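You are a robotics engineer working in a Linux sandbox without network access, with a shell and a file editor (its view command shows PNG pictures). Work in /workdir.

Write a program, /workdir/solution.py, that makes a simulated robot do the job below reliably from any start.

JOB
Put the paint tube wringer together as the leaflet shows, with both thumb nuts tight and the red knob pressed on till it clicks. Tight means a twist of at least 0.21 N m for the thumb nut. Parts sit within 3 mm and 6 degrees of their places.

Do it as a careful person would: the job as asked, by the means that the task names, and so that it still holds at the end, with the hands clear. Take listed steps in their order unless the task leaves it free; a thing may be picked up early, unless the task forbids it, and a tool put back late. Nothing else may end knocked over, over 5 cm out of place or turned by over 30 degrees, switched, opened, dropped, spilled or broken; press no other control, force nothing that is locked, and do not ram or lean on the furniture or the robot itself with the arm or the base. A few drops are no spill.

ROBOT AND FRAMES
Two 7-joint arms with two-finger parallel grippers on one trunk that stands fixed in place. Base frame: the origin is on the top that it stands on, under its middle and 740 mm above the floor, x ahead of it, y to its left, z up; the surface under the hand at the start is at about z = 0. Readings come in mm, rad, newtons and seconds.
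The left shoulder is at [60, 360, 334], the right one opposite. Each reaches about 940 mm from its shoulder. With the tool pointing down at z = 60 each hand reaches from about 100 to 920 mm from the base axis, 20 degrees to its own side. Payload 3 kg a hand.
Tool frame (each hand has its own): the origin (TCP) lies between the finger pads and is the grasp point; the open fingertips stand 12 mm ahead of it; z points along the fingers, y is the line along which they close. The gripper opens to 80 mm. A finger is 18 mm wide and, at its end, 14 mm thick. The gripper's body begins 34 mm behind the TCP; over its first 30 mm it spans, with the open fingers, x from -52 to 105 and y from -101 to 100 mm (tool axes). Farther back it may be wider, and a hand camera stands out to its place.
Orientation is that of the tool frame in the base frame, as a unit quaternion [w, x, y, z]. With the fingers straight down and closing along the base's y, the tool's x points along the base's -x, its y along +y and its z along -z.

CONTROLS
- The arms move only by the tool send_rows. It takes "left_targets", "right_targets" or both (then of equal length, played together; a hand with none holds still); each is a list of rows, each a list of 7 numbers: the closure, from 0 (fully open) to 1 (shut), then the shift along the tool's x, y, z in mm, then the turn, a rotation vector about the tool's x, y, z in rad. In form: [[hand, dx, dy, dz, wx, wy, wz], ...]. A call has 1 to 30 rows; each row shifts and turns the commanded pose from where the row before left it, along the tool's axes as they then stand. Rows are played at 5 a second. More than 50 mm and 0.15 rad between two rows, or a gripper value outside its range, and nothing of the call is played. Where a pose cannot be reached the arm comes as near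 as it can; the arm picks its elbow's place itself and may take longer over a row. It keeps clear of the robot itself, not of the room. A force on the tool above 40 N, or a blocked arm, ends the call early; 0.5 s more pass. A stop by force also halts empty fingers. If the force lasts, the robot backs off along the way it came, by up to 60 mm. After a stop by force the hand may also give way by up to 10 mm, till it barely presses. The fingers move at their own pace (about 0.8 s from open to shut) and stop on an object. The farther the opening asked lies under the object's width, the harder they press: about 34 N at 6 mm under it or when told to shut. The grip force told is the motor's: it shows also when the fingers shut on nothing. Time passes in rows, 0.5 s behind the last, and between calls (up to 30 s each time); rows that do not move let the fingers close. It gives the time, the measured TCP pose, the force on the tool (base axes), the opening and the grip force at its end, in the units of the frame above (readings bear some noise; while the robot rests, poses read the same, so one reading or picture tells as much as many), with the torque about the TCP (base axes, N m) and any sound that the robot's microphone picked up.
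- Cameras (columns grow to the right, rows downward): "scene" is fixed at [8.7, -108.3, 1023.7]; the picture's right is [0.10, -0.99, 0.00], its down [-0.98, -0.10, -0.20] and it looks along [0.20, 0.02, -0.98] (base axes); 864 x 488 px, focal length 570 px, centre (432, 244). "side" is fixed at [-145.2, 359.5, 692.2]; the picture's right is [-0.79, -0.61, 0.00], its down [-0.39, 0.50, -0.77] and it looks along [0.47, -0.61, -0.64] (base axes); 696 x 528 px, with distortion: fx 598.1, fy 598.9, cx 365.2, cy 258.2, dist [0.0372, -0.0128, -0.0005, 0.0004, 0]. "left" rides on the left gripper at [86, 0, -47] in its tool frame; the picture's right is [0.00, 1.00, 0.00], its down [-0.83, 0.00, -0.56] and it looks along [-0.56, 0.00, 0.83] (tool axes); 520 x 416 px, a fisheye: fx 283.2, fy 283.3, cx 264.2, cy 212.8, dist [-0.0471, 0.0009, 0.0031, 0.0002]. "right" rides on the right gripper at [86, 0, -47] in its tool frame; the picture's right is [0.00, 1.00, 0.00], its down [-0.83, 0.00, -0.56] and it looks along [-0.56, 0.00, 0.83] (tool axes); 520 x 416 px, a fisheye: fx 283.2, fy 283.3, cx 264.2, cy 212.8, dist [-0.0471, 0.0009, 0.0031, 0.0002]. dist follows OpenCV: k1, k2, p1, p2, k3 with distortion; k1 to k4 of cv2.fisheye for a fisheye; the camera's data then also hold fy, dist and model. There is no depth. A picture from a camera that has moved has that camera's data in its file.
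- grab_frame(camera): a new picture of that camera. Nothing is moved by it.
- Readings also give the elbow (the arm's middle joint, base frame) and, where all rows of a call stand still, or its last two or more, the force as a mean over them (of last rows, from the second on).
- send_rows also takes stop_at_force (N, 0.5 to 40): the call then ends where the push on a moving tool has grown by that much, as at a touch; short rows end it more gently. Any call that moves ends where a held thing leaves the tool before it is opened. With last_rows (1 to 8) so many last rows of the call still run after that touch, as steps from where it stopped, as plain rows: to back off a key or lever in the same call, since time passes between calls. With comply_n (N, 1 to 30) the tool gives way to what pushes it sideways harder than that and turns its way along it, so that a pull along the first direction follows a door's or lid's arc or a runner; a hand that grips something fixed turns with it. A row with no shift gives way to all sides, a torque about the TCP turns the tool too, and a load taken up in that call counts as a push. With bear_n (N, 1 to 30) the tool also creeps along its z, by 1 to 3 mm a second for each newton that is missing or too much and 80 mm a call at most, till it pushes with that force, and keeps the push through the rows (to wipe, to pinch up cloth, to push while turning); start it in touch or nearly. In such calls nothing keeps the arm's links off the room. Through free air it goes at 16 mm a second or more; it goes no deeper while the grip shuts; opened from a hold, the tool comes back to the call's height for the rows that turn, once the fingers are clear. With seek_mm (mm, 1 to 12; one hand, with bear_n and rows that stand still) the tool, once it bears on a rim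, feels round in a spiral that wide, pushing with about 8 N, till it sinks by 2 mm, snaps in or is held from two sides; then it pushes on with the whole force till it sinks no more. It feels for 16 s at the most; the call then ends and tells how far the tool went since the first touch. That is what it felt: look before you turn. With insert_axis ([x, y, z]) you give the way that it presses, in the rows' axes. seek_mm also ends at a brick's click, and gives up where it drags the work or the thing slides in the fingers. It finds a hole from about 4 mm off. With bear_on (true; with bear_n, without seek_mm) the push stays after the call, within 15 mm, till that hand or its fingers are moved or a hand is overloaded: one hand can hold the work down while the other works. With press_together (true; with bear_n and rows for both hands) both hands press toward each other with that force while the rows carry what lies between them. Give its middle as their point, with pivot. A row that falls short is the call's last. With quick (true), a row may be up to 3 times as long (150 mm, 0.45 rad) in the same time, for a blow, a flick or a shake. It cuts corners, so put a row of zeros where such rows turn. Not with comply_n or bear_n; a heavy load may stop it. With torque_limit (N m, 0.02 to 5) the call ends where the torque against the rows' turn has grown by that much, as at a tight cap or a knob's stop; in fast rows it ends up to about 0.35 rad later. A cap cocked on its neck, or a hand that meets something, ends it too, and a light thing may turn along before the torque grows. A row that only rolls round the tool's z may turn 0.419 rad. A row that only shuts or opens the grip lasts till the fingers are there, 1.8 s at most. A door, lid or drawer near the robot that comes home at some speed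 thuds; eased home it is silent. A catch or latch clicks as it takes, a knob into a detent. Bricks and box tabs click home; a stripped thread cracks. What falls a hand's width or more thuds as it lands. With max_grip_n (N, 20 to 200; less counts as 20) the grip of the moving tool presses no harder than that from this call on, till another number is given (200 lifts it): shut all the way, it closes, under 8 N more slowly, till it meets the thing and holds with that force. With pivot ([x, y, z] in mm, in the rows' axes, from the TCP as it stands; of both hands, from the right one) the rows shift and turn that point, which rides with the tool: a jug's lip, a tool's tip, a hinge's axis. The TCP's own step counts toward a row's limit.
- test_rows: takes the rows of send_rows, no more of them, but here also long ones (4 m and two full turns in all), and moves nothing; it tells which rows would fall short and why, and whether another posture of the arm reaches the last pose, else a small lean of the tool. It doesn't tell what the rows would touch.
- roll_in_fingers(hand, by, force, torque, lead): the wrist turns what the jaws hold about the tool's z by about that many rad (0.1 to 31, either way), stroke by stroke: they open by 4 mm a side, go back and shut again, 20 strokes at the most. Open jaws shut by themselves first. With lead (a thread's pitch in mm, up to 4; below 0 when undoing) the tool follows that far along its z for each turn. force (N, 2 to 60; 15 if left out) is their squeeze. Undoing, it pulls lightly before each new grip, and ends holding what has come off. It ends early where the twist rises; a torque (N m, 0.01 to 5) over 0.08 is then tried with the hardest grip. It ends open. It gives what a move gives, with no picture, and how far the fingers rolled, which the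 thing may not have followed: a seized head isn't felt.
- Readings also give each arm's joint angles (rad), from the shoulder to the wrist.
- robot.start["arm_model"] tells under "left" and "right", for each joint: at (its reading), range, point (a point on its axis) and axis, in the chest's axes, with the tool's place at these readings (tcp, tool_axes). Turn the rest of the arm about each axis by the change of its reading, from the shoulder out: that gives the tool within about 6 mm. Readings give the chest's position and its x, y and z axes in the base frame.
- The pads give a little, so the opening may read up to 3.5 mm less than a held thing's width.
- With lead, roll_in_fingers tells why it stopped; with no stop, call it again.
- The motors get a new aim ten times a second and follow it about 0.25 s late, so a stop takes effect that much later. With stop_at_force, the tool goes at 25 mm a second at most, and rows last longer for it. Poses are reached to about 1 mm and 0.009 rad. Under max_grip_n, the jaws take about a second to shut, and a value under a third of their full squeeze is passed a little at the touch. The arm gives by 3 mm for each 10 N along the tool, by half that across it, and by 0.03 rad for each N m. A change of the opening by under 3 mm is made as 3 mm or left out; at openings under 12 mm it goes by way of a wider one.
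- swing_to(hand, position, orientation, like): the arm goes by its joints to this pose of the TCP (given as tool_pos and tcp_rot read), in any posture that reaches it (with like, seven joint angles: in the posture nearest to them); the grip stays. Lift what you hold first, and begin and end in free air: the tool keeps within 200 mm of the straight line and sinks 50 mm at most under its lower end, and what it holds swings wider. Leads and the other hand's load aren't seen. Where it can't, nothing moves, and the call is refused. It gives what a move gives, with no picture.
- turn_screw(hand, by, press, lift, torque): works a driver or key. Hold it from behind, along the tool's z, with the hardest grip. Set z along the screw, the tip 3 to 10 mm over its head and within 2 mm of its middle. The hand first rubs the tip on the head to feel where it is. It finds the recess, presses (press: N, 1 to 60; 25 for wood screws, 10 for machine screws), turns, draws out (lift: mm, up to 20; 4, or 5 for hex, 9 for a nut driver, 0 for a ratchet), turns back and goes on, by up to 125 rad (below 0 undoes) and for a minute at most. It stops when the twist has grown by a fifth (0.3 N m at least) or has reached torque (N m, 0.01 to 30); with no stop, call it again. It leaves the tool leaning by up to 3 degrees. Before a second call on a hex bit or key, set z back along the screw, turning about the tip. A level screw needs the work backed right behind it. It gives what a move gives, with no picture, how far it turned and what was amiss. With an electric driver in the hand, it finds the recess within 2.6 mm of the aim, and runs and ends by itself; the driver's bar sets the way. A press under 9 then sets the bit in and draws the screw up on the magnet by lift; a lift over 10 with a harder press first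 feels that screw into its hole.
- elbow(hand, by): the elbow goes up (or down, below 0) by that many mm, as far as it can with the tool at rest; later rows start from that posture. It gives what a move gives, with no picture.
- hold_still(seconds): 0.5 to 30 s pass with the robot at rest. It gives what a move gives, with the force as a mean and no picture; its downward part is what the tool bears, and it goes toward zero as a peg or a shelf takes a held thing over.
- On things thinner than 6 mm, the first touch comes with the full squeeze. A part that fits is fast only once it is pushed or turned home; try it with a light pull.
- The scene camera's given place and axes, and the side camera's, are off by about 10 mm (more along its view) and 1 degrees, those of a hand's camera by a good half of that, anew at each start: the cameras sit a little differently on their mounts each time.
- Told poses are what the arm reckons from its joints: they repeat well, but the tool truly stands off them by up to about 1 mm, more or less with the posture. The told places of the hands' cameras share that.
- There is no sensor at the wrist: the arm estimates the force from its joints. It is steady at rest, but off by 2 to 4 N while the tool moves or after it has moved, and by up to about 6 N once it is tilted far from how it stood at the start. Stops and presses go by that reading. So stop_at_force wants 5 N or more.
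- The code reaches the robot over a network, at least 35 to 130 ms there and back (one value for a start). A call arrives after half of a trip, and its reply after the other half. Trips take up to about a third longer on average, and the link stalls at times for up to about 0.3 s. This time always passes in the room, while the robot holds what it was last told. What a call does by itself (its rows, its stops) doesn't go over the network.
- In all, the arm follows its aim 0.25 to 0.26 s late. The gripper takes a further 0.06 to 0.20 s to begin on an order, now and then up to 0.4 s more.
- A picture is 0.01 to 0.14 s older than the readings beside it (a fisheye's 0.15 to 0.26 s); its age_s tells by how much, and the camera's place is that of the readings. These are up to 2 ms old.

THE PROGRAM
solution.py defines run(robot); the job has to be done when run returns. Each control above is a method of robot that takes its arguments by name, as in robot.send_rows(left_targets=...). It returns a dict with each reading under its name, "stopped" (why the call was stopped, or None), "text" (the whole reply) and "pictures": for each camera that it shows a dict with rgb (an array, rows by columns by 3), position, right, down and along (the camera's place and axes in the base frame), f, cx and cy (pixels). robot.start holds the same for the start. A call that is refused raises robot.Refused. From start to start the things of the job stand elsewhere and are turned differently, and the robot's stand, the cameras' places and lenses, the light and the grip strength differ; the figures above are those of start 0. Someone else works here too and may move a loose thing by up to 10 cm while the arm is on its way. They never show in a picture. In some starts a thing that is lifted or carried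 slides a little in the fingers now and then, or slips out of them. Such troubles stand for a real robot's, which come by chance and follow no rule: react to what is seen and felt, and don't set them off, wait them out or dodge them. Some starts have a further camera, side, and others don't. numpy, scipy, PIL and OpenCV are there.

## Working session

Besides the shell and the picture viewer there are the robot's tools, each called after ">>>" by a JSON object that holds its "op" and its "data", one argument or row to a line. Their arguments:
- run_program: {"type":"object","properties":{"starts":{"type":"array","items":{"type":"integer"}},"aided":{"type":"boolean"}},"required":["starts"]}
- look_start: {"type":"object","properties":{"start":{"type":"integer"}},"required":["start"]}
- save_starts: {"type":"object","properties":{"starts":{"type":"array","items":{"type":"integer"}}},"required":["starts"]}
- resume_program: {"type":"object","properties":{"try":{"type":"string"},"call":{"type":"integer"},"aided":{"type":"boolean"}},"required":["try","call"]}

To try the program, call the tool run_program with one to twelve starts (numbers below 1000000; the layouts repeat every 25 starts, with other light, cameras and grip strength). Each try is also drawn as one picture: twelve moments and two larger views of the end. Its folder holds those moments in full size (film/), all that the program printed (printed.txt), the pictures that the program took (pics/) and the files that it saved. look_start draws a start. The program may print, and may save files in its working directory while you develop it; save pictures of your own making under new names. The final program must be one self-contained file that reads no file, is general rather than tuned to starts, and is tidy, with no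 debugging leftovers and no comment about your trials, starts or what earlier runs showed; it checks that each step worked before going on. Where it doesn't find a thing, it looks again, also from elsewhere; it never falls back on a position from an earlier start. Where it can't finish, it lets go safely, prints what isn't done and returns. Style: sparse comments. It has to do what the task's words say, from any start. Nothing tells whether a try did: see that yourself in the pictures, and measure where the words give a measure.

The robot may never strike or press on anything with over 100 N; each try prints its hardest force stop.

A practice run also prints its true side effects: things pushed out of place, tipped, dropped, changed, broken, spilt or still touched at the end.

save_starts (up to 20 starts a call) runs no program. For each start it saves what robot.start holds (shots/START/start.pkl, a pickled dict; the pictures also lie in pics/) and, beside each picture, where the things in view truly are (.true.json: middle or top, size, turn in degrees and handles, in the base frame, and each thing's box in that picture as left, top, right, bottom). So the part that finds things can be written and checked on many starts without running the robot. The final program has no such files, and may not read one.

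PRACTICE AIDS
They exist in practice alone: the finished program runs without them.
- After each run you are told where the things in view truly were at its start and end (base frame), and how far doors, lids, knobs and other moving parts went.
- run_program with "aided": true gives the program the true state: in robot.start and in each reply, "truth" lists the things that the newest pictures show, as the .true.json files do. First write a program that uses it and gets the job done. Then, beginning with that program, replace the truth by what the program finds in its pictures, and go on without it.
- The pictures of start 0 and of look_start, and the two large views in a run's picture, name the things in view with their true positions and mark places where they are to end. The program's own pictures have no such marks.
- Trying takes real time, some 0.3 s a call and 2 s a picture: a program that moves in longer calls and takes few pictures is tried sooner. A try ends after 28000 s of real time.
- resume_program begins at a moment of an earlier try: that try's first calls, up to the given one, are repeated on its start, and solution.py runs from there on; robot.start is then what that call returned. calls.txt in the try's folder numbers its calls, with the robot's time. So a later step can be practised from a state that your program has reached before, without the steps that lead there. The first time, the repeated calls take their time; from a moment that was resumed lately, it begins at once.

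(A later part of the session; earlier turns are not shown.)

View /tmp/sheet.png

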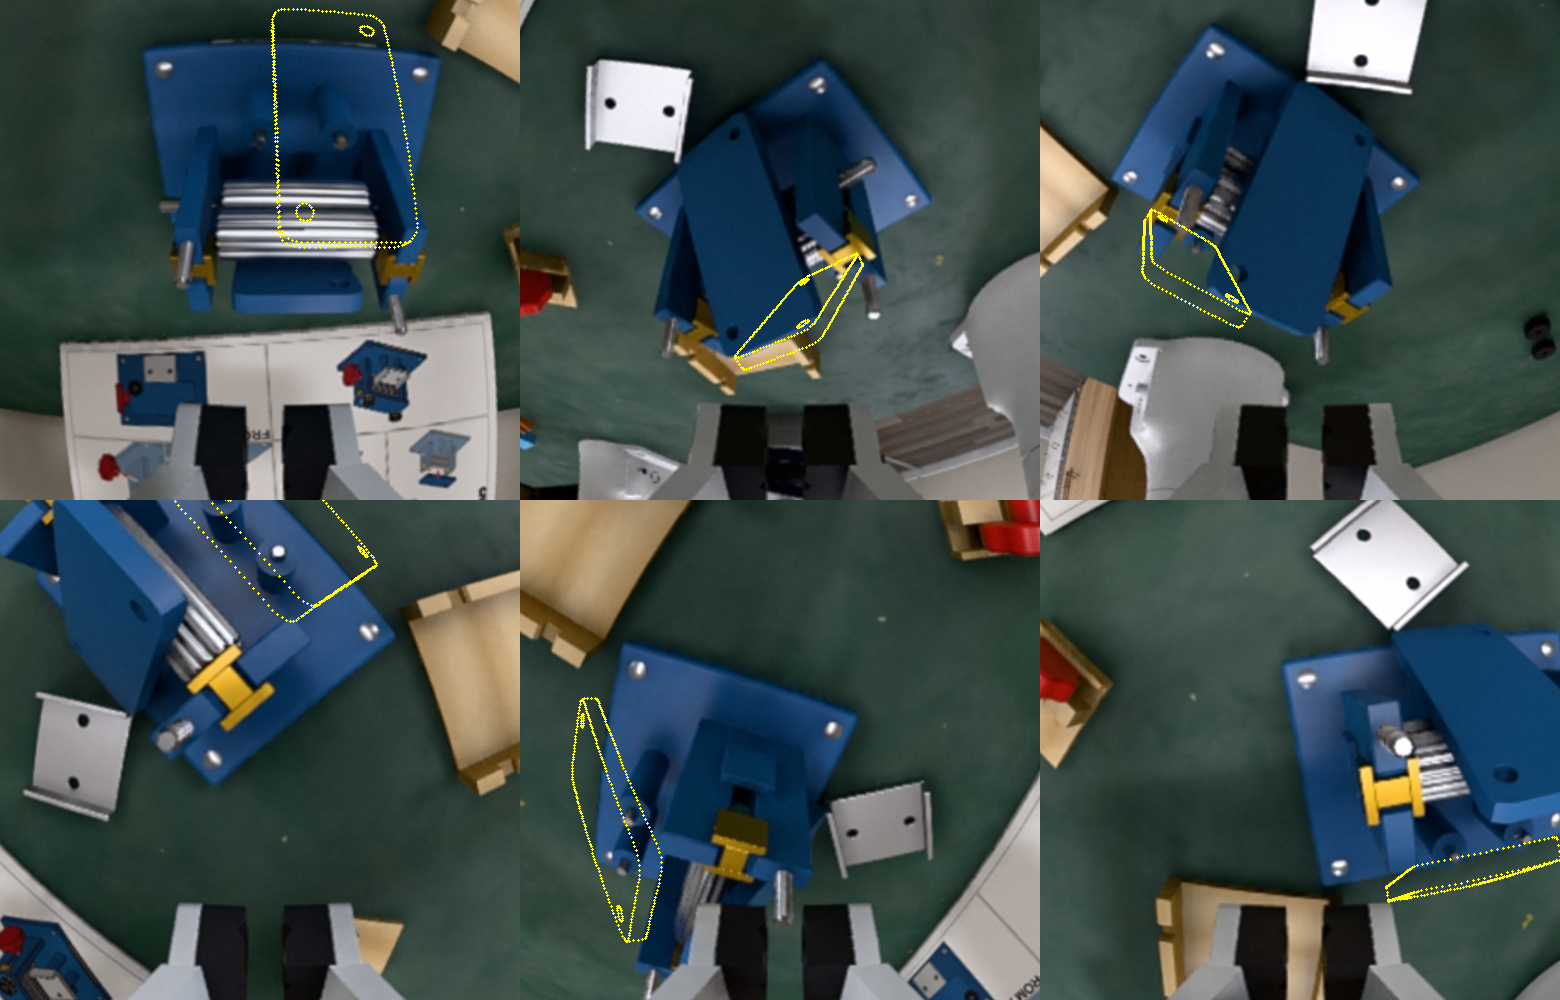

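```bash
cd /workdir; ls; ls dev src; cmp solution.py /tmp/final_v3.py && echo same; diff -ru /tmp/src_v3 src
```

```text
dev
out
pics
runs
shots
solution.py
src
start0
dev:
__pycache__
b1.py
b2.py
build.sh
c1.py
c2.py
c3.py
c4.py
c5.py
c6.py
cal.py
cam.py
e1.py
e2.py
e3.py
e4.pkl
e4.py
e5.py
e6.py
e7.py
e8.py
f1.py
f2.py
final.sh
fit0.py
fr.py
frame5.pkl
g1.py
j_job_old.py
k1.py
k2.py
k3.py
k4.py
kin0.py
l.py
lay.py
list.py
load.py
m1.py
m2.py
n1.py
n2.py
n3.py
n4.py
o1.txt
o2.txt
p1.py
p10.py
p11.py
p12.py
p13.py
p14.py
p15.py
p2.py
p3.py
p4.py
p5.py
p6.py
p7.py
p8.py
p9.py
r_d.py
r_e.py
r_log.py
r_m.py
r_p.py
r_probe.py
r_s.py
r_survey.py
r_t.py
raw.py
res.sh
ro.py
ro2.py
s.py
sabotage.off
sc.py
self.pkl
sol.py
st.py
sum.py
t1.py
v0.py
v1.py
v10.py
v2.py
v3.py
v4.py
v5.py
v6.py
v7.py
v8.py
v9.py
vv.py
w1.py
w2.py
w3.py
w4.py
x0.py
z.py
z2.py
zz.py

src:
a_math.py
b_kin.py
c_room.py
d_arm.py
e_shapes.py
f_kinds.py
g_view.py
g_wfind.py
h_plan.py
i_survey.py
j_job.py
same
diff -ru /tmp/src_v3/f_kinds.py src/f_kinds.py
--- /tmp/src_v3/f_kinds.py	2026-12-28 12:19:21.966839568 +0000
+++ src/f_kinds.py	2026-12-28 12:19:21.995135948 +0000
@@ -151,7 +151,8 @@
 class Part:
     def __init__(self, kind, place):
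         self.kind, self.place, self.lift = kind, place, LIFT * EZ
-        self.mounted, self.cleared, self.shifts = False, False, 0
+        self.mounted = self.cleared = self.doubted = False
+        self.shifts = 0
 
     @property
     def middle(self):
diff -ru /tmp/src_v3/g_wfind.py src/g_wfind.py
--- /tmp/src_v3/g_wfind.py	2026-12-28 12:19:21.967288568 +0000
+++ src/g_wfind.py	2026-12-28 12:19:21.996001878 +0000
@@ -126,3 +126,19 @@
     return found
 
 
+def detect_propped(kind, views, frame, things):
+    """Places where a flat part may stand steeply against the frame, as (place, score)."""
+    shape, grid, tries = kind.shape, np.mgrid[-72:73:4, -50:41:3, :1].reshape(3, -1).T, []
+    views = nearest(views, carry(frame, (0, 0, 120)), things)
+    for yaw, tilt in product(range(0, 360, 10), (48, 58, 68, 78)) if views else ():
+        axes = frame @ spin(EZ, yaw)
+        place, shifts = axes @ shift(0, -60, 4) @ shape.grounded(spin(EX, tilt)), grid @ axes[:3, :3].T
+        shifts = shifts[np.abs(box_gaps(pose(shifts) @ place, kind.boxes, things)) < 3]
+        if len(shifts):
+            scores = np.prod(likeness(shape, place, views, Boxes(), shifts), 0)
+            tries.append((scores.max(), pose(shifts[scores.argmax()]) @ place))
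+    over = shift(*shape.middle) @ spin(EY, 180) @ shift(*-shape.middle)
+    return [judge(shape, place @ side, views, things, LEANING, 6)
+            for _, place in sorted(tries, key=lambda result: -result[0])[:4] for side in (np.eye(4), over)]
+
+
diff -ru /tmp/src_v3/h_plan.py src/h_plan.py
--- /tmp/src_v3/h_plan.py	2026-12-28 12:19:21.967308848 +0000
+++ src/h_plan.py	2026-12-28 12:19:21.990423694 +0000
@@ -239,17 +239,19 @@
             and free[tuple(np.linspace((20, 20), 20 + step[:2] / 10, 8).round().astype(int).T)].all()]
 
 
-def drag_moves(room, arm, part, random, count=200):
-    """Ways to draw a part toward open ground with the shut fingertips on its top."""
+def drag_moves(room, arm, part, random, count=250):
+    """Ways to draw a part toward open ground with the lower edge of the shut fingertips on its top."""
     space, body, moves = room.space(arm, 0, part), part.kind.boxes.at(part.place), []
     top = np.r_[part.middle[:2], carry(part.place, part.kind.shape.corners)[:, 2].max()]
     for cost, step in escapes(room, part):
         way = step / np.linalg.norm(step)
-        leads = [-4] + [lead for lead in (20, 40) if body.distances(top + (lead + 10) * way).min() < 1]
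-        leads, leans = random.choice(leads, count), random.choice([0, 8, -8, 15, -15, 30, -30], count)
-        tools = pose(top + np.outer(leads, way)) @ grip((0, 0, 0), random.uniform(0, 360, count), leans, 12)
-        gaps = np.min([space.hand_gap(pose(share * step) @ tools) for share in (0, 0.5, 1)], 0)
-        costs = 3 * cost + np.abs(leans) / 15 + leads / 10
+        leads = [0] + [lead for lead in (5, 20, 40) if body.distances(part.middle + 1.3 * lead * way).min() < 1]
+        leads = random.choice(leads, count)
+        slants = random.choice([0, 8, 15, 30, 45, 55, 62], count) * random.choice(SIDES, count)
+        tools = pose(top + np.outer(leads, way)) @ grip((0, 0, 0), random.uniform(0, 360, count), slants, 12)
+        tools = tools @ pose(np.outer(9 * np.sign(tools[:, 2, 0].round(2)), EX))
+        gaps = np.min([table_gap(tools, 0)] + [space.hand_gap(pose(share * step) @ tools) for share in (0, 0.5, 1)], 0)
+        costs = np.where(gaps > 1, 3 * cost + np.abs(slants) / 15 + leads / 10, np.inf)
         moves += [Move(costs[k], [shift(z=35) @ tools[k], tools[k], pose(step) @ tools[k]], arm.q, arm=arm, part=part)
                   for k in np.argsort(costs + squeeze(gaps))[:12] if gaps[k] > 1]
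     return feasible(space, moves, 3)
diff -ru /tmp/src_v3/i_survey.py src/i_survey.py
--- /tmp/src_v3/i_survey.py	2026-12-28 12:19:21.966950458 +0000
+++ src/i_survey.py	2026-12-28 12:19:21.995800288 +0000
@@ -176,7 +176,7 @@
                     and view.shows(kind.shape, part.place, blockers)]
             if near:
                 place, score = locate(kind.shape, part.place, near, blockers, square(6), 8)
-                if score > (LIKELY if max(apart(place, part.place)) < 4 else CERTAIN):
+                if score > (CERTAIN if part.doubted or max(apart(place, part.place)) > 4 else LIKELY):
                     self.note(part, place)
                 else:
                     print('  gone:', kind.name, round(score, 2))  # dbg
@@ -202,6 +202,8 @@
                                         for height, middle in room.ledges() if raised]
         found = [(Part(kind, place), score) for (height, span), rest in product(floors, rests)
                  for place, score in detect(kind, shift(z=height) @ rest, views, things, span) if score > FAINT]
+        if kind is BRIDGE and any_rest and all(score < CLEAR for _, score in found):
+            found += [(Part(kind, place), score) for place, score in detect_propped(kind, views, room.frame, things)]
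         found = [(part, score) for part, score in found if part.overlap(taken) < (0.4 if any_rest else 0.15)]
 
         def promise(candidate):
@@ -217,16 +219,16 @@
             part, score = max(found, key=promise)
             point = part.middle
             if score < CERTAIN or any_rest:
-                part.place, score = self.examine(kind, point, rests, any_rest)
+                part.place, score = self.examine(part, rests, any_rest)
             if score > SURE and part.overlap(room.things(holders=holders)) < 0.15:
                 room.parts.append(part)
                 return self.note(part, part.place)
             self.dismissed.append((kind, point))
             found = [(other, score) for other, score in found if np.linalg.norm(other.middle - point) > 20]
 
-    def examine(self, kind, point, rests, may_lean):
+    def examine(self, part, rests, may_lean):
         """Looks closely from three sides to tell in which rest, and where exactly, a part lies."""
-        room, shape = self.room, kind.shape
+        room, kind, shape, point = self.room, part.kind, part.kind.shape, part.middle
         views, blockers = self.views_of(self.right, point, (50, -70, 170), 85), room.things(holders=False)
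         heights = [0] + [height for height, middle in room.ledges() if np.abs(point[:2] - middle).max() < 80]
 
@@ -237,11 +239,13 @@
             return max(results, key=lambda result: result[1])
 
         place, score = best([shift(z=height) @ rest for height, rest in product(heights, rests)], RESTING)
-        if may_lean and FAINT < score < CLEAR:
-            leaning, better = best([shape.grounded(spin(axis, angle) @ rest) for (_, rest), axis, angle
-                                    in product(kind.rests, (EX, EY), (-28, -12, 12, 28))], LEANING)
-            if better > max(CERTAIN, score + 0.1):
-                return leaning, better
+        tilted = [shape.grounded(spin(axis, angle) @ rest)
+                  for (_, rest), axis, angle in product(kind.rests, (EX, EY), (-28, -12, 12, 28))]
+        for guesses in ([part.place], tilted):
+            if may_lean and FAINT < score < CLEAR:
+                leaning, better = best(guesses, LEANING)
+                if better > max(CERTAIN, score + 0.1):
+                    return leaning, better
         return place, score
 
     def note(self, part, place):
diff -ru /tmp/src_v3/j_job.py src/j_job.py
--- /tmp/src_v3/j_job.py	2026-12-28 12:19:21.967235318 +0000
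+++ src/j_job.py	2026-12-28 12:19:21.993030036 +0000
@@ -32,7 +32,8 @@
         picks = []
         for turning, (arm, toll), part in product((True, False), ((self.right, 11), (self.left, 13)), parts):
             stage, rest = part.kind.lie(part.place)
-            toll += 10 * (stage + part.shifts) + 14 * (not turning)
+            openness = room.things(part).distances(part.middle).min()
+            toll += 10 * (stage + part.shifts) + max(14, openness / 3) * (not turning)
             if (turning or stage) and all(move.cost > toll + 4 for move in picks):
                 self.park(room.other(arm))
                 if turning:
@@ -103,7 +104,8 @@
                 arm.move(shift(z=-min(14, part.middle[2] + 2)) @ touch, speed=25, stop_at_force=6)
                 print('  drag from', (arm.tool - touch)[:3, 3].round(1), (end - touch)[:3, 3].round(), arm.force)  # dbg
                 for _ in range(3):
-                    if not arm.move(shift(*(end - arm.tool)[:2, 3]) @ arm.tool, speed=25, bear_n=8, stop_at_force=15):
+                    if not arm.move(shift(*(end - arm.tool)[:2, 3]) @ arm.tool, speed=25, stop_at_force=15,
+                                    bear_n=8, insert_axis=(-arm.tool[2, :3]).tolist()):
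                         break
                     print('  drag at', (arm.tool - end)[:3, 3].round(1), arm.force, arm.reply['stopped'][:70])  # dbg
                 arm.way_out[-1] = shift(z=45) @ arm.tool
@@ -140,7 +142,7 @@
 
     def take(self, move):
         arm, part, kind = move.arm, move.part, move.part.kind
-        place, blockers = part.place, self.room.screens(part)
+        place, blockers, part.doubted = part.place, self.room.screens(part), True
         arm.settle_at(pose(move.lift) @ place @ move.hold, 100, 0.6)
         arm.feel_to(place @ move.hold)
         view = self.look(arm)
@@ -157,7 +159,7 @@
         arm.play(arm.still(2))
         if not max(move.width - 5, 1) < arm.width < (move.width + 3 if move.rest is None else move.opening - 1):
             raise Failed(f'the fingers did not close well on the {kind.name}')
-        arm.held, arm.held_width = part, arm.width
+        arm.held, arm.held_width, part.doubted = part, arm.width, False
 
     def lift(self, arm):
         part, way_out = arm.held, list(arm.way_out)
```

```bash
cd /workdir; cat src/j_job.py
```

```text
# ---------------------------------------------------------------- the job

PITCH, THREAD = 1.0, 8.7
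RUN_DOWN_TORQUE = 0.25
NIP_TORQUES = (0.42, 0.33, 0.27)


def plane_along(point, normal, direction):
    """Axes at a point with z along the normal and y as near as can be to the direction."""
    x = np.cross(direction, normal)
    x /= np.linalg.norm(x)
    return pose(point, np.array([x, np.cross(normal, x), normal]).T)


def squared(in_hand):
    """The closing fingers turn a part till its nearest axis lies along their way."""
    axis = in_hand[:3, np.abs(in_hand[1, :3]).argmax()]
    return nudge(np.r_[0, 0, 0, np.cross(axis, EY) * np.sign(axis[1])]) @ in_hand


def short_of(arm, target, way):
    return (target - arm.tool)[:3, 3] @ way


class Job(Scout):
    def __init__(self, robot):
        super().__init__(robot)
        self.grips = {}

    def shifts_of(self, parts, room):
        """Ways to take any of the parts, to put it down more handily and nearer to the right way up."""
        picks = []
        for turning, (arm, toll), part in product((True, False), ((self.right, 11), (self.left, 13)), parts):
            stage, rest = part.kind.lie(part.place)
            openness = room.things(part).distances(part.middle).min()
            toll += 10 * (stage + part.shifts) + max(14, openness / 3) * (not turning)
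            if (turning or stage) and all(move.cost > toll + 4 for move in picks):
                self.park(room.other(arm))
                if turning:
                    rest = next(better for lower, better in part.kind.rests if lower == max(stage - 1, 0))
                for move in shift_picks(room, arm, part, rest, self.random):
                    move.cost += toll
                    picks.append(move)
        return cheapest(picks)

    def hemmed_in(self):
        """Ways to take a part from beside the frame that would be hard to get at once the wringer has grown."""
        room, kinds = self.room, [kind for kind, _ in STEPS]
        for part in room.loose():
            turn_at = kinds.index(part.kind)
            if turn_at and not part.cleared and np.linalg.norm((part.place - room.frame)[:2, 3]) < 170:
                later, done = copy.copy(room), STEPS[:turn_at + (kinds.count(part.kind) > 1)]
                later.parts = ([Part(kind, room.frame @ seat) for kind, seat in done]
                               + [other for other in room.parts if kinds.index(other.kind) >= turn_at])
                cost = min((move.cost for move in self.shifts_of([part], later)), default=np.inf)
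                picks = self.shifts_of([part], room) if cost > 19 else []
                print('hemmed', part.kind.name, round(cost, 1), picks and round(picks[0].cost, 1))  # dbg
                if picks and picks[0].cost < cost - 2:
                    return picks
                part.cleared = True
        return []

    def choose(self, kind, seat):
        """The best ways to take a part of this kind straight to its seat, or else to shift it or another."""
        room = self.room
        parts = [part for part in room.loose() if part.kind is kind]
        self.grips, picks = {}, self.hemmed_in() if room.parts == room.loose() else []
        if picks:
            return picks
        for arm, toll in ((self.right, 0), (self.left, 3)):
            self.park(room.other(arm))
            self.grips[arm] = [(cost + toll, *rest) for cost, *rest in seat_grips(room, arm, parts[0], seat)]
            for part in parts:
                picks += direct_picks(room, arm, part, part.place, self.grips[arm])
            if picks and cheapest(picks)[0].cost < 11 + 10 * min(part.shifts for part in parts):
                return cheapest(picks)
        if any(self.grips.values()):
            picks += self.shifts_of(parts, room)
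            if not picks:
                self.draw_out(parts[0])
        return cheapest(picks) or self.make_room(parts)

    def make_room(self, parts):
        """Ways to take another part from beside these, or from beside the frame."""
        room, kind, self.grips = self.room, parts[0].kind, {}
        room.clutter += kind.boxes.at(parts[0].place, 90)
        points = [part.middle for part in parts] + [room.frame[:3, 3]]
        for reach in (130, 220):
            picks = self.shifts_of([other for other in room.loose() if other not in parts and not other.shifts
                                    and np.linalg.norm(other.middle - points, axis=1).min() < reach], room)
            if picks:
                return picks
        raise Failed(f'no hand can get at the {kind.name}')

    def draw_out(self, part):
        """Draws a part that cannot be gripped where it lies out into the open, if there is a way."""
        for arm in self.room.arms:
            self.park(self.room.other(arm))
            moves = drag_moves(self.room, arm, part, self.random)
            if moves:
                arm.open_to(0)
                above, touch, end = self.travel(arm, moves).path
                arm.way_out.append(above)
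                arm.move(shift(z=-min(14, part.middle[2] + 2)) @ touch, speed=25, stop_at_force=6)
                print('  drag from', (arm.tool - touch)[:3, 3].round(1), (end - touch)[:3, 3].round(), arm.force)  # dbg
                for _ in range(3):
                    if not arm.move(shift(*(end - arm.tool)[:2, 3]) @ arm.tool, speed=25, stop_at_force=15,
                                    bear_n=8, insert_axis=(-arm.tool[2, :3]).tolist()):
                        break
                    print('  drag at', (arm.tool - end)[:3, 3].round(1), arm.force, arm.reply['stopped'][:70])  # dbg
                arm.way_out[-1] = shift(z=45) @ arm.tool
                self.lose(part, part.middle + (end - touch)[:3, 3] / 2)
                raise Failed(f'the {part.kind.name} had to be drawn into the open')

    def hover(self, picks):
        """Goes over a part and looks at it again. Returns the move, or None if that has to be planned anew."""
        room, arm = self.room, picks[0].arm
        self.park(room.other(arm))
        if not arm.calibrated:
            self.calibrate(arm)
        arm.open_to(picks[0].opening)
        move = self.travel(arm, [move for move in picks if move.arm is arm and move.opening == picks[0].opening])
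        part, kind, blockers = move.part, move.part.kind, room.screens(move.part)
        self.focus, yaw = part.middle, heading(arm.tool)
        print(kind.name, arm.side, 'direct' if move.rest is None else 'shift', round(move.cost, 1), 'at', arm.reply['clock'])  # dbg
        for aside in (None, 0, 120):
            view = self.look(arm) if aside is None else self.view_of(arm, part.middle, yaw + aside, 100, blockers)
            if view.shows(kind.shape, move.place, blockers):
                place, score = locate(kind.shape, move.place, [view], blockers, square(10), 12)
                print(f'  above: {score:.2f}', step_of(inverse(move.place) @ place).round(2))  # dbg
                moved = max(apart(place, move.place)) > 3.5
                if score > (CERTAIN if moved else LIKELY):
                    break
        else:
            room.parts.remove(part)
            raise Failed(f'the {kind.name} is not where it was')
        self.note(part, place)
        if moved:
            return None
        move.view = view
        return move if aside is None else self.travel(arm, [move])

    def take(self, move):
        arm, part, kind = move.arm, move.part, move.part.kind
        place, blockers, part.doubted = part.place, self.room.screens(part), True
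        arm.settle_at(pose(move.lift) @ place @ move.hold, 100, 0.6)
        arm.feel_to(place @ move.hold)
        view = self.look(arm)
        if view.shows(kind.shape, place, blockers):
            place, _ = fit(kind.shape, place, [move.view, view], blockers, (2, 2, 1.5, 0.3, 0.3, 2), 6)
            place, edges = fit(kind.shape, place, [view], blockers, (0.5, 0.5, 0.5, 0.3, 0.3, 1), 3)
            print(f'  down: {edges:.2f}', step_of(inverse(part.place) @ place).round(2))  # dbg
            if edges < 0.55 and likeness(kind.shape, place, [view], blockers)[1][0] < 0.25:
                raise Failed(f'the {kind.name} is not between the fingers')
            if apart(arm.tool, place @ move.hold)[0] > 0.5:
                arm.move(place @ move.hold, speed=25, stop_at_force=8)
        arm.in_hand = arm.as_taken = squared(inverse(arm.tool) @ place)
        arm.open_to(0)
        arm.play(arm.still(2))
        if not max(move.width - 5, 1) < arm.width < (move.width + 3 if move.rest is None else move.opening - 1):
            raise Failed(f'the fingers did not close well on the {kind.name}')
        arm.held, arm.held_width, part.doubted = part, arm.width, False

    def lift(self, arm):
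        part, way_out = arm.held, list(arm.way_out)
        arm.back_out()
        self.check_grip(arm)
        if arm.reply['stopped']:
            self.let_go(arm, 6)
            arm.way_out = way_out
            self.lose(part, part.middle)
            raise Failed(f'the {part.kind.name} does not come free')

    def check_grip(self, arm):
        part = arm.held
        if arm.width < arm.held_width - min(4, arm.held_width / 2):
            arm.held = None
            self.lose(part, arm.tool[:3, 3])
            raise Failed(f'the {part.kind.name} slipped out of the fingers')

    def lose(self, part, near):
        self.room.parts.remove(part)
        self.tumbled.add(part.kind)
        self.focus, self.dismissed = near, []

    def inspect_load(self, arm, view):
        """Finds how the held part sits in the fingers, where it may have slid or turned."""
        self.check_grip(arm)
        kind, tool, blockers = arm.held.kind, view.tool, self.room.things()
        if not view.shows(kind.shape, tool @ arm.in_hand, blockers):
            return
        pivot = plane_along(carry(tool, (0, 0, 5)), tool[:3, 1], -EZ)
        # From so close, bright parts mirror their surroundings, and only edges count.
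        shape = kind.shape.colourless()
        place, score = judge(shape, tool @ arm.in_hand, [view], blockers, (0.7, 1, 1, 0.6, 0.6, 1), 3, pivot)
        for span, angle, gain in (((-2, 2, -2, 12), 14, 0.05), ((-6, 6, -6, 14), 40, 0.15)):
            slid, better = locate(shape, tool @ arm.as_taken, [view], blockers, span, angle,
                                  (0.7, 4, 1.2, 0.8, 0.8, angle / 3), pivot)
            print(f'  in hand: {score:.2f}/{better:.2f}', end='')  # dbg
            if better > score + gain:
                place, score = slid, better
            if score > 0.78:
                break
        if score < 0.6:
            raise Failed(f'the {kind.name} has moved in the fingers')
        arm.in_hand = inverse(tool) @ place
        print('', (arm.in_hand[:3, 3] - arm.as_taken[:3, 3]).round(1), np.degrees(rotvec(arm.in_hand[:3, :3] @ arm.as_taken[:3, :3].T)).round(1), end='')  # dbg

    def align(self, arm, seat):
        """Places the held part and the frame from one picture, and returns the frame's place."""
        room, view = self.room, self.look(arm)
        self.inspect_load(arm, view)
        blockers = room.things(frame=False) + arm.held.kind.boxes.at(arm.tool @ arm.in_hand, 1.5)
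        spread = 1.5, 1.5, 1.5, 0.2, 0.2, 0.4
        frame, share = fit(FRAME_SHAPE, room.frame, [view], blockers, spread, 4, room.frame @ seat)
        print(f'  frame: {share:.2f}', step_of(inverse(room.frame) @ frame)[:3].round(1))  # dbg
        return frame if share > 0.3 else room.frame

    def let_go(self, arm, play):
        arm.open_to(min(arm.width + 1 + play, 80))
        arm.play(arm.still(2))
        arm.held = None

    def put_down(self, arm, rest, choosy):
        room, part, kind = self.room, arm.held, arm.held.kind
        moves = put_moves(room, arm, part, rest, inverse(arm.in_hand), arm.width, arm.q)
        if choosy and kind.stage(rest) == 0:
            for move in moves[:12]:
                move.cost += min((pick.cost for each, grips in self.grips.items()
                                  for pick in direct_picks(room, each, part, move.place, grips)), default=30)
            moves = cheapest(moves[:12])
        move = self.travel(arm, moves)
        place = move.path[-1] @ arm.in_hand
        with contextlib.suppress(Failed):
            self.inspect_load(arm, self.look(arm))
        if not arm.held:
            raise Failed(f'the {kind.name} slipped out of the fingers')
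        arm.way_out.append(arm.tool)
        down = place @ inverse(arm.in_hand)
        if not arm.move(shift(z=40) @ down, shift(z=6) @ down, speed=50, stop_at_force=6):
            arm.move(shift(z=-2) @ down, speed=10, stop_at_force=6)
        print('  put down', (arm.tool @ arm.in_hand - place)[:3, 3].round(1), move.place[:3, 3].round())  # dbg
        if choosy and (arm.tool @ arm.in_hand - place)[2, 3] > 4:
            room.clutter += kind.boxes.at(move.place, 15)
            raise Failed(f'something lies under the {kind.name}')
        self.let_go(arm, 8)
        arm.back_out()
        turned = kind.stage(part.place) > 0
        part.place, part.lift, part.shifts, part.cleared = move.place, LIFT * EZ, part.shifts + 1, True
        view, blockers, score = self.look(arm), room.things(part), 1
        if view.shows(kind.shape, part.place, blockers):
            part.place, score = locate(kind.shape, move.place, [view], blockers, square(10), 45)
            print(f'  lies: {score:.2f}', step_of(inverse(move.place) @ part.place).round(2))  # dbg
        if turned or score < CERTAIN:
            self.lose(part, move.place[:3, 3])
            raise Failed(f'the {kind.name} may not lie as it was put down')

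    def present(self, arm, seat):
        """Brings the held part up to its seat. Returns where the tool has to go from there, and which way."""
        room, hold = self.room, inverse(arm.in_hand)
        choices = (seat_moves(room, arm, arm.held, seat, spin(hold[:3, 1], tilt) @ hold, arm.width + 1, 0)
                   for tilt in (0, 1.5, -1.5, 3, -3))
        move = self.travel(arm, next(filter(None, choices), []))
        *approach, release = [inverse(room.frame) @ tool @ arm.in_hand for tool in move.path]
        frame = self.align(arm, seat)
        for place in approach[1:]:
            arm.feel_to(frame @ place @ inverse(arm.in_hand))
        frame = self.align(arm, seat)
        arm.settle_at(frame @ approach[-1] @ inverse(arm.in_hand), 20, 0.3)
        arm.way_out.append(arm.tool)
        way = frame[:3, :3] @ (release - approach[-1])[:3, 3]
        return frame @ release @ inverse(arm.in_hand), way / np.linalg.norm(way)

    def engage(self, arm, seat):
        """Gets the held part into its seat, or a nut on to its stud. Returns the tool's pose there, and the way."""
        part = arm.held
        to_go = (self.room.frame @ seat - part.place)[:3, 3]
        if part.kind is NUT and np.linalg.norm(to_go[:2]) < 3 and abs(to_go[2]) < THREAD:
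            return pose(to_go * EZ) @ arm.tool, -EZ
        self.lift(arm)
        part.place = self.room.frame @ seat
        push = {NUT: self.start_nut, KNOB: self.press_on}.get(part.kind, self.slide_in)
        for tries_left in (2, 1, 0):
            try:
                target, way = self.present(arm, seat)
                push(arm, target, way)
                return target, way
            except Failed as trouble:
                if not (tries_left and arm.held):
                    raise
                print(f'{trouble}; trying again')
                self.check_grip(arm)
                arm.back_out()
                arm.move(shift(z=25) @ arm.tool, speed=50, stop_at_force=15)
                self.inspect_load(arm, self.look(arm))

    def mount(self, arm, seat):
        part = arm.held
        target, way = self.engage(arm, seat)
        part.place = self.room.frame @ seat
        if part.kind is NUT:
            self.tighten(arm, target, way)
        else:
            self.let_go(arm, 6)
        arm.back_out()
        # The nut's twist and the knob's click have already told that they are home.
        if part.kind not in (NUT, KNOB) and not self.is_seated(arm, part, LIKELY):
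            raise Failed(f'the {part.kind.name} does not sit in its place')
        part.mounted = True

    def slide_in(self, arm, target, way):
        # A part that is let go above its seat meets nothing that it could be pressed against.
        beyond = 0 if apart(target @ arm.in_hand, arm.held.place)[0] > 3 else 2
        for _ in range(4):
            before = short_of(arm, target, way)
            arm.move(pose((before + beyond) * way) @ arm.tool, speed=15, stop_at_force=14)
            print('  in:', bool(arm.reply['stopped']), (arm.tool - target)[:3, 3].round(1), arm.force)  # dbg
            self.check_grip(arm)
            if short_of(arm, target, way) > max(1.5, before - 1):
                arm.press(way, 12, 3)
                print('  seek:', (arm.tool - target)[:3, 3].round(1), tail(arm))  # dbg
            if short_of(arm, target, way) < 1.5:
                return
        if short_of(arm, target, way) > 4:
            raise Failed(f'the {arm.held.kind.name} does not go in')

    def start_nut(self, arm, target, way):
        arm.move(target, speed=15, stop_at_force=6)
        print('  touch:', (arm.tool - target)[:3, 3].round(1), arm.force)  # dbg
        if short_of(arm, target, way) > THREAD:
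            arm.press(way, 8, 3)
            print('  seek:', (arm.tool - target)[:3, 3].round(1), tail(arm))  # dbg
        self.check_grip(arm)
        if not 2 < short_of(arm, target, way) < THREAD:
            raise Failed('the thumb nut does not go on its stud')

    def tighten(self, arm, target, way):
        """Runs the nut down and nips it up as hard as the fingers' grip allows."""
        part, arm.held, to_go = arm.held, None, short_of(arm, target, way)
        home, axis = arm.tool[:3, 3] + to_go * way, arm.tool[:3, 2]

        def centre(height):
            # The hand creeps over the strokes, and the wrist ends them against its limits.
            unwind = spin(EZ, 0 if reached else -70)
            arm.open_to(arm.held_width + 16)
            arm.move(plane_along(home - height * way, axis, arm.tool[:3, 1]) @ unwind, speed=50, stop_at_force=8)

        for _ in range(10):
            reached = arm.roll(by=31, lead=PITCH, torque=RUN_DOWN_TORQUE)
            to_go -= PITCH * arm.reply['fingers rolled'] / (2 * np.pi)
            if to_go < (2.5 if reached else -2):
                centre(0.5)
                if any(arm.roll(by=1.2, force=60, torque=torque) for torque in NIP_TORQUES):
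                    return
            centre(3.5)
        self.lose(part, part.middle)
        raise Failed('the thumb nut does not get tight')

    def press_on(self, arm, target, way):
        arm.clicked = False
        arm.move(target, speed=15, stop_at_force=8)
        print('  touch:', (arm.tool - target)[:3, 3].round(1), arm.force)  # dbg
        for _ in range(3):
            arm.press(way, 30, 3)
            print('  press:', (arm.tool - target)[:3, 3].round(1), arm.force, arm.clicked, tail(arm))  # dbg
            if arm.clicked:
                return
            self.check_grip(arm)
        raise Failed('the red knob does not click')

    def is_seated(self, arm, part, least):
        """Looks for a part in its seat. If it is not home, it is noted where it is seen, or else as lost."""
        room, kind, seated = self.room, part.kind, part.place
        outer, *_, before, last = (room.frame[:3, :3] @ out[:3, 3] for out in kind.entries[0][1])
        blockers, pivot = room.things(part), plane_along(part.middle, room.frame[:3, 0], before - last)
        views, place, score, part.lift = [self.look(arm)], seated, 0, outer
        for yaws in ((), (0, 130, -130)):
            views = [view for view in views + self.views_of(arm, part.middle, yaws, 110, room.things(part, frame=False))
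                     if view.shows(kind.shape, seated, blockers)]
            if views:
                place, score = locate(kind.shape, seated, views, blockers, (-1, 1, -2, 22), 10,
                                      (1, 6, 0.7, 1, 2, 4), pivot)
            distance, angle = apart(place, seated)
            print(f'  seated: {score:.2f}', len(views), (place - seated)[:3, 3].round(1), round(angle, 1))  # dbg
            if score > least and distance < 2.8 and angle < 5:
                return True
        part.place, self.focus = place, part.middle
        if score < SURE or (place - seated)[:3, 3] @ pivot[:3, 1] < -3:
            self.lose(part, part.middle)
        return False

    def fell_in(self, kind, seat):
        """Tells whether a part that slipped out over its seat has gone home by itself."""
        part = Part(kind, self.room.frame @ seat)
        near = np.linalg.norm((part.middle - self.focus)[:2]) < 70
        if not (near and kind in self.tumbled and kind in self.missing()):
            return False
        self.room.parts.append(part)
        part.mounted = self.is_seated(self.right, part, SURE) and kind not in (NUT, KNOB)
        return part.mounted

    def empty_hands(self):
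        self.pause()
        for arm in self.room.arms:
            part = arm.held
            with contextlib.suppress(Failed):
                if part:
                    self.check_grip(arm)
                    arm.back_out()
                    upward = (arm.tool @ arm.in_hand)[2, :3]
                    _, rest = max(part.kind.rests, key=lambda entry: entry[1][2, :3] @ upward)
                    self.put_down(arm, rest, False)
            if arm.held:
                arm.way_out.append(arm.tool)
                arm.move(shift(z=-arm.tool[2, 3]) @ arm.tool, speed=50, stop_at_force=6)
                self.lose(part, arm.tool[:3, 3])
            if arm.closure == 1:
                self.let_go(arm, 6)
            arm.back_out()

    def recover(self, kind, seat):
        """Gets the hands empty and clear and takes stock anew. Tells whether the step turns out to be done."""
        self.empty_hands()
        self.park(self.left)
        self.room.surveyed, focus = False, self.focus
        done = self.fell_in(kind, seat)
        views = self.views_of(self.right, focus * [1, 1, 0], (0, 110, -110), 190)
        self.refresh(views)
        self.search(views)
        return done

    def step(self, kind, seat):
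        troubled, searches_left = False, 3
        for _ in range(20):
            try:
                if troubled and self.recover(kind, seat):
                    return
                troubled = False
                if all(part.kind is not kind for part in self.room.loose()):
                    if not searches_left:
                        raise Stuck(f'the {kind.name} was not found')
                    searches_left -= 1
                    self.tumbled.add(kind)
                    raise Failed(f'no {kind.name} is in sight')
                move = self.hover(self.choose(kind, seat))
                if move is None:
                    continue
                self.take(move)
                if move.rest is None:
                    return self.mount(move.arm, seat)
                self.lift(move.arm)
                self.put_down(move.arm, move.rest, True)
            except (Failed, self.robot.Refused) as trouble:
                print(f'{trouble}; looking again')
                troubled = True
        raise Stuck(f'the {kind.name} could not be mounted')


def tail(arm):  # dbg
    return arm.reply['text'].split('chest axes')[-1].split('\n', 1)[-1].replace('\n', ' | ')[:300]  # dbg
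  # dbg
  # dbg
def run(robot):
    job, steps = Job(robot), list(STEPS)
    try:
        job.survey()
        while steps:
            job.step(*steps[0])
            steps.pop(0)
        print('The wringer is put together.')
    except Exception as trouble:
        print(f'Stopped, since {trouble}. Not done:', ', '.join(kind.name for kind, _ in steps))
    with contextlib.suppress(Failed, robot.Refused):
        job.empty_hands()
        job.park(job.left)
        job.park(job.right)
```

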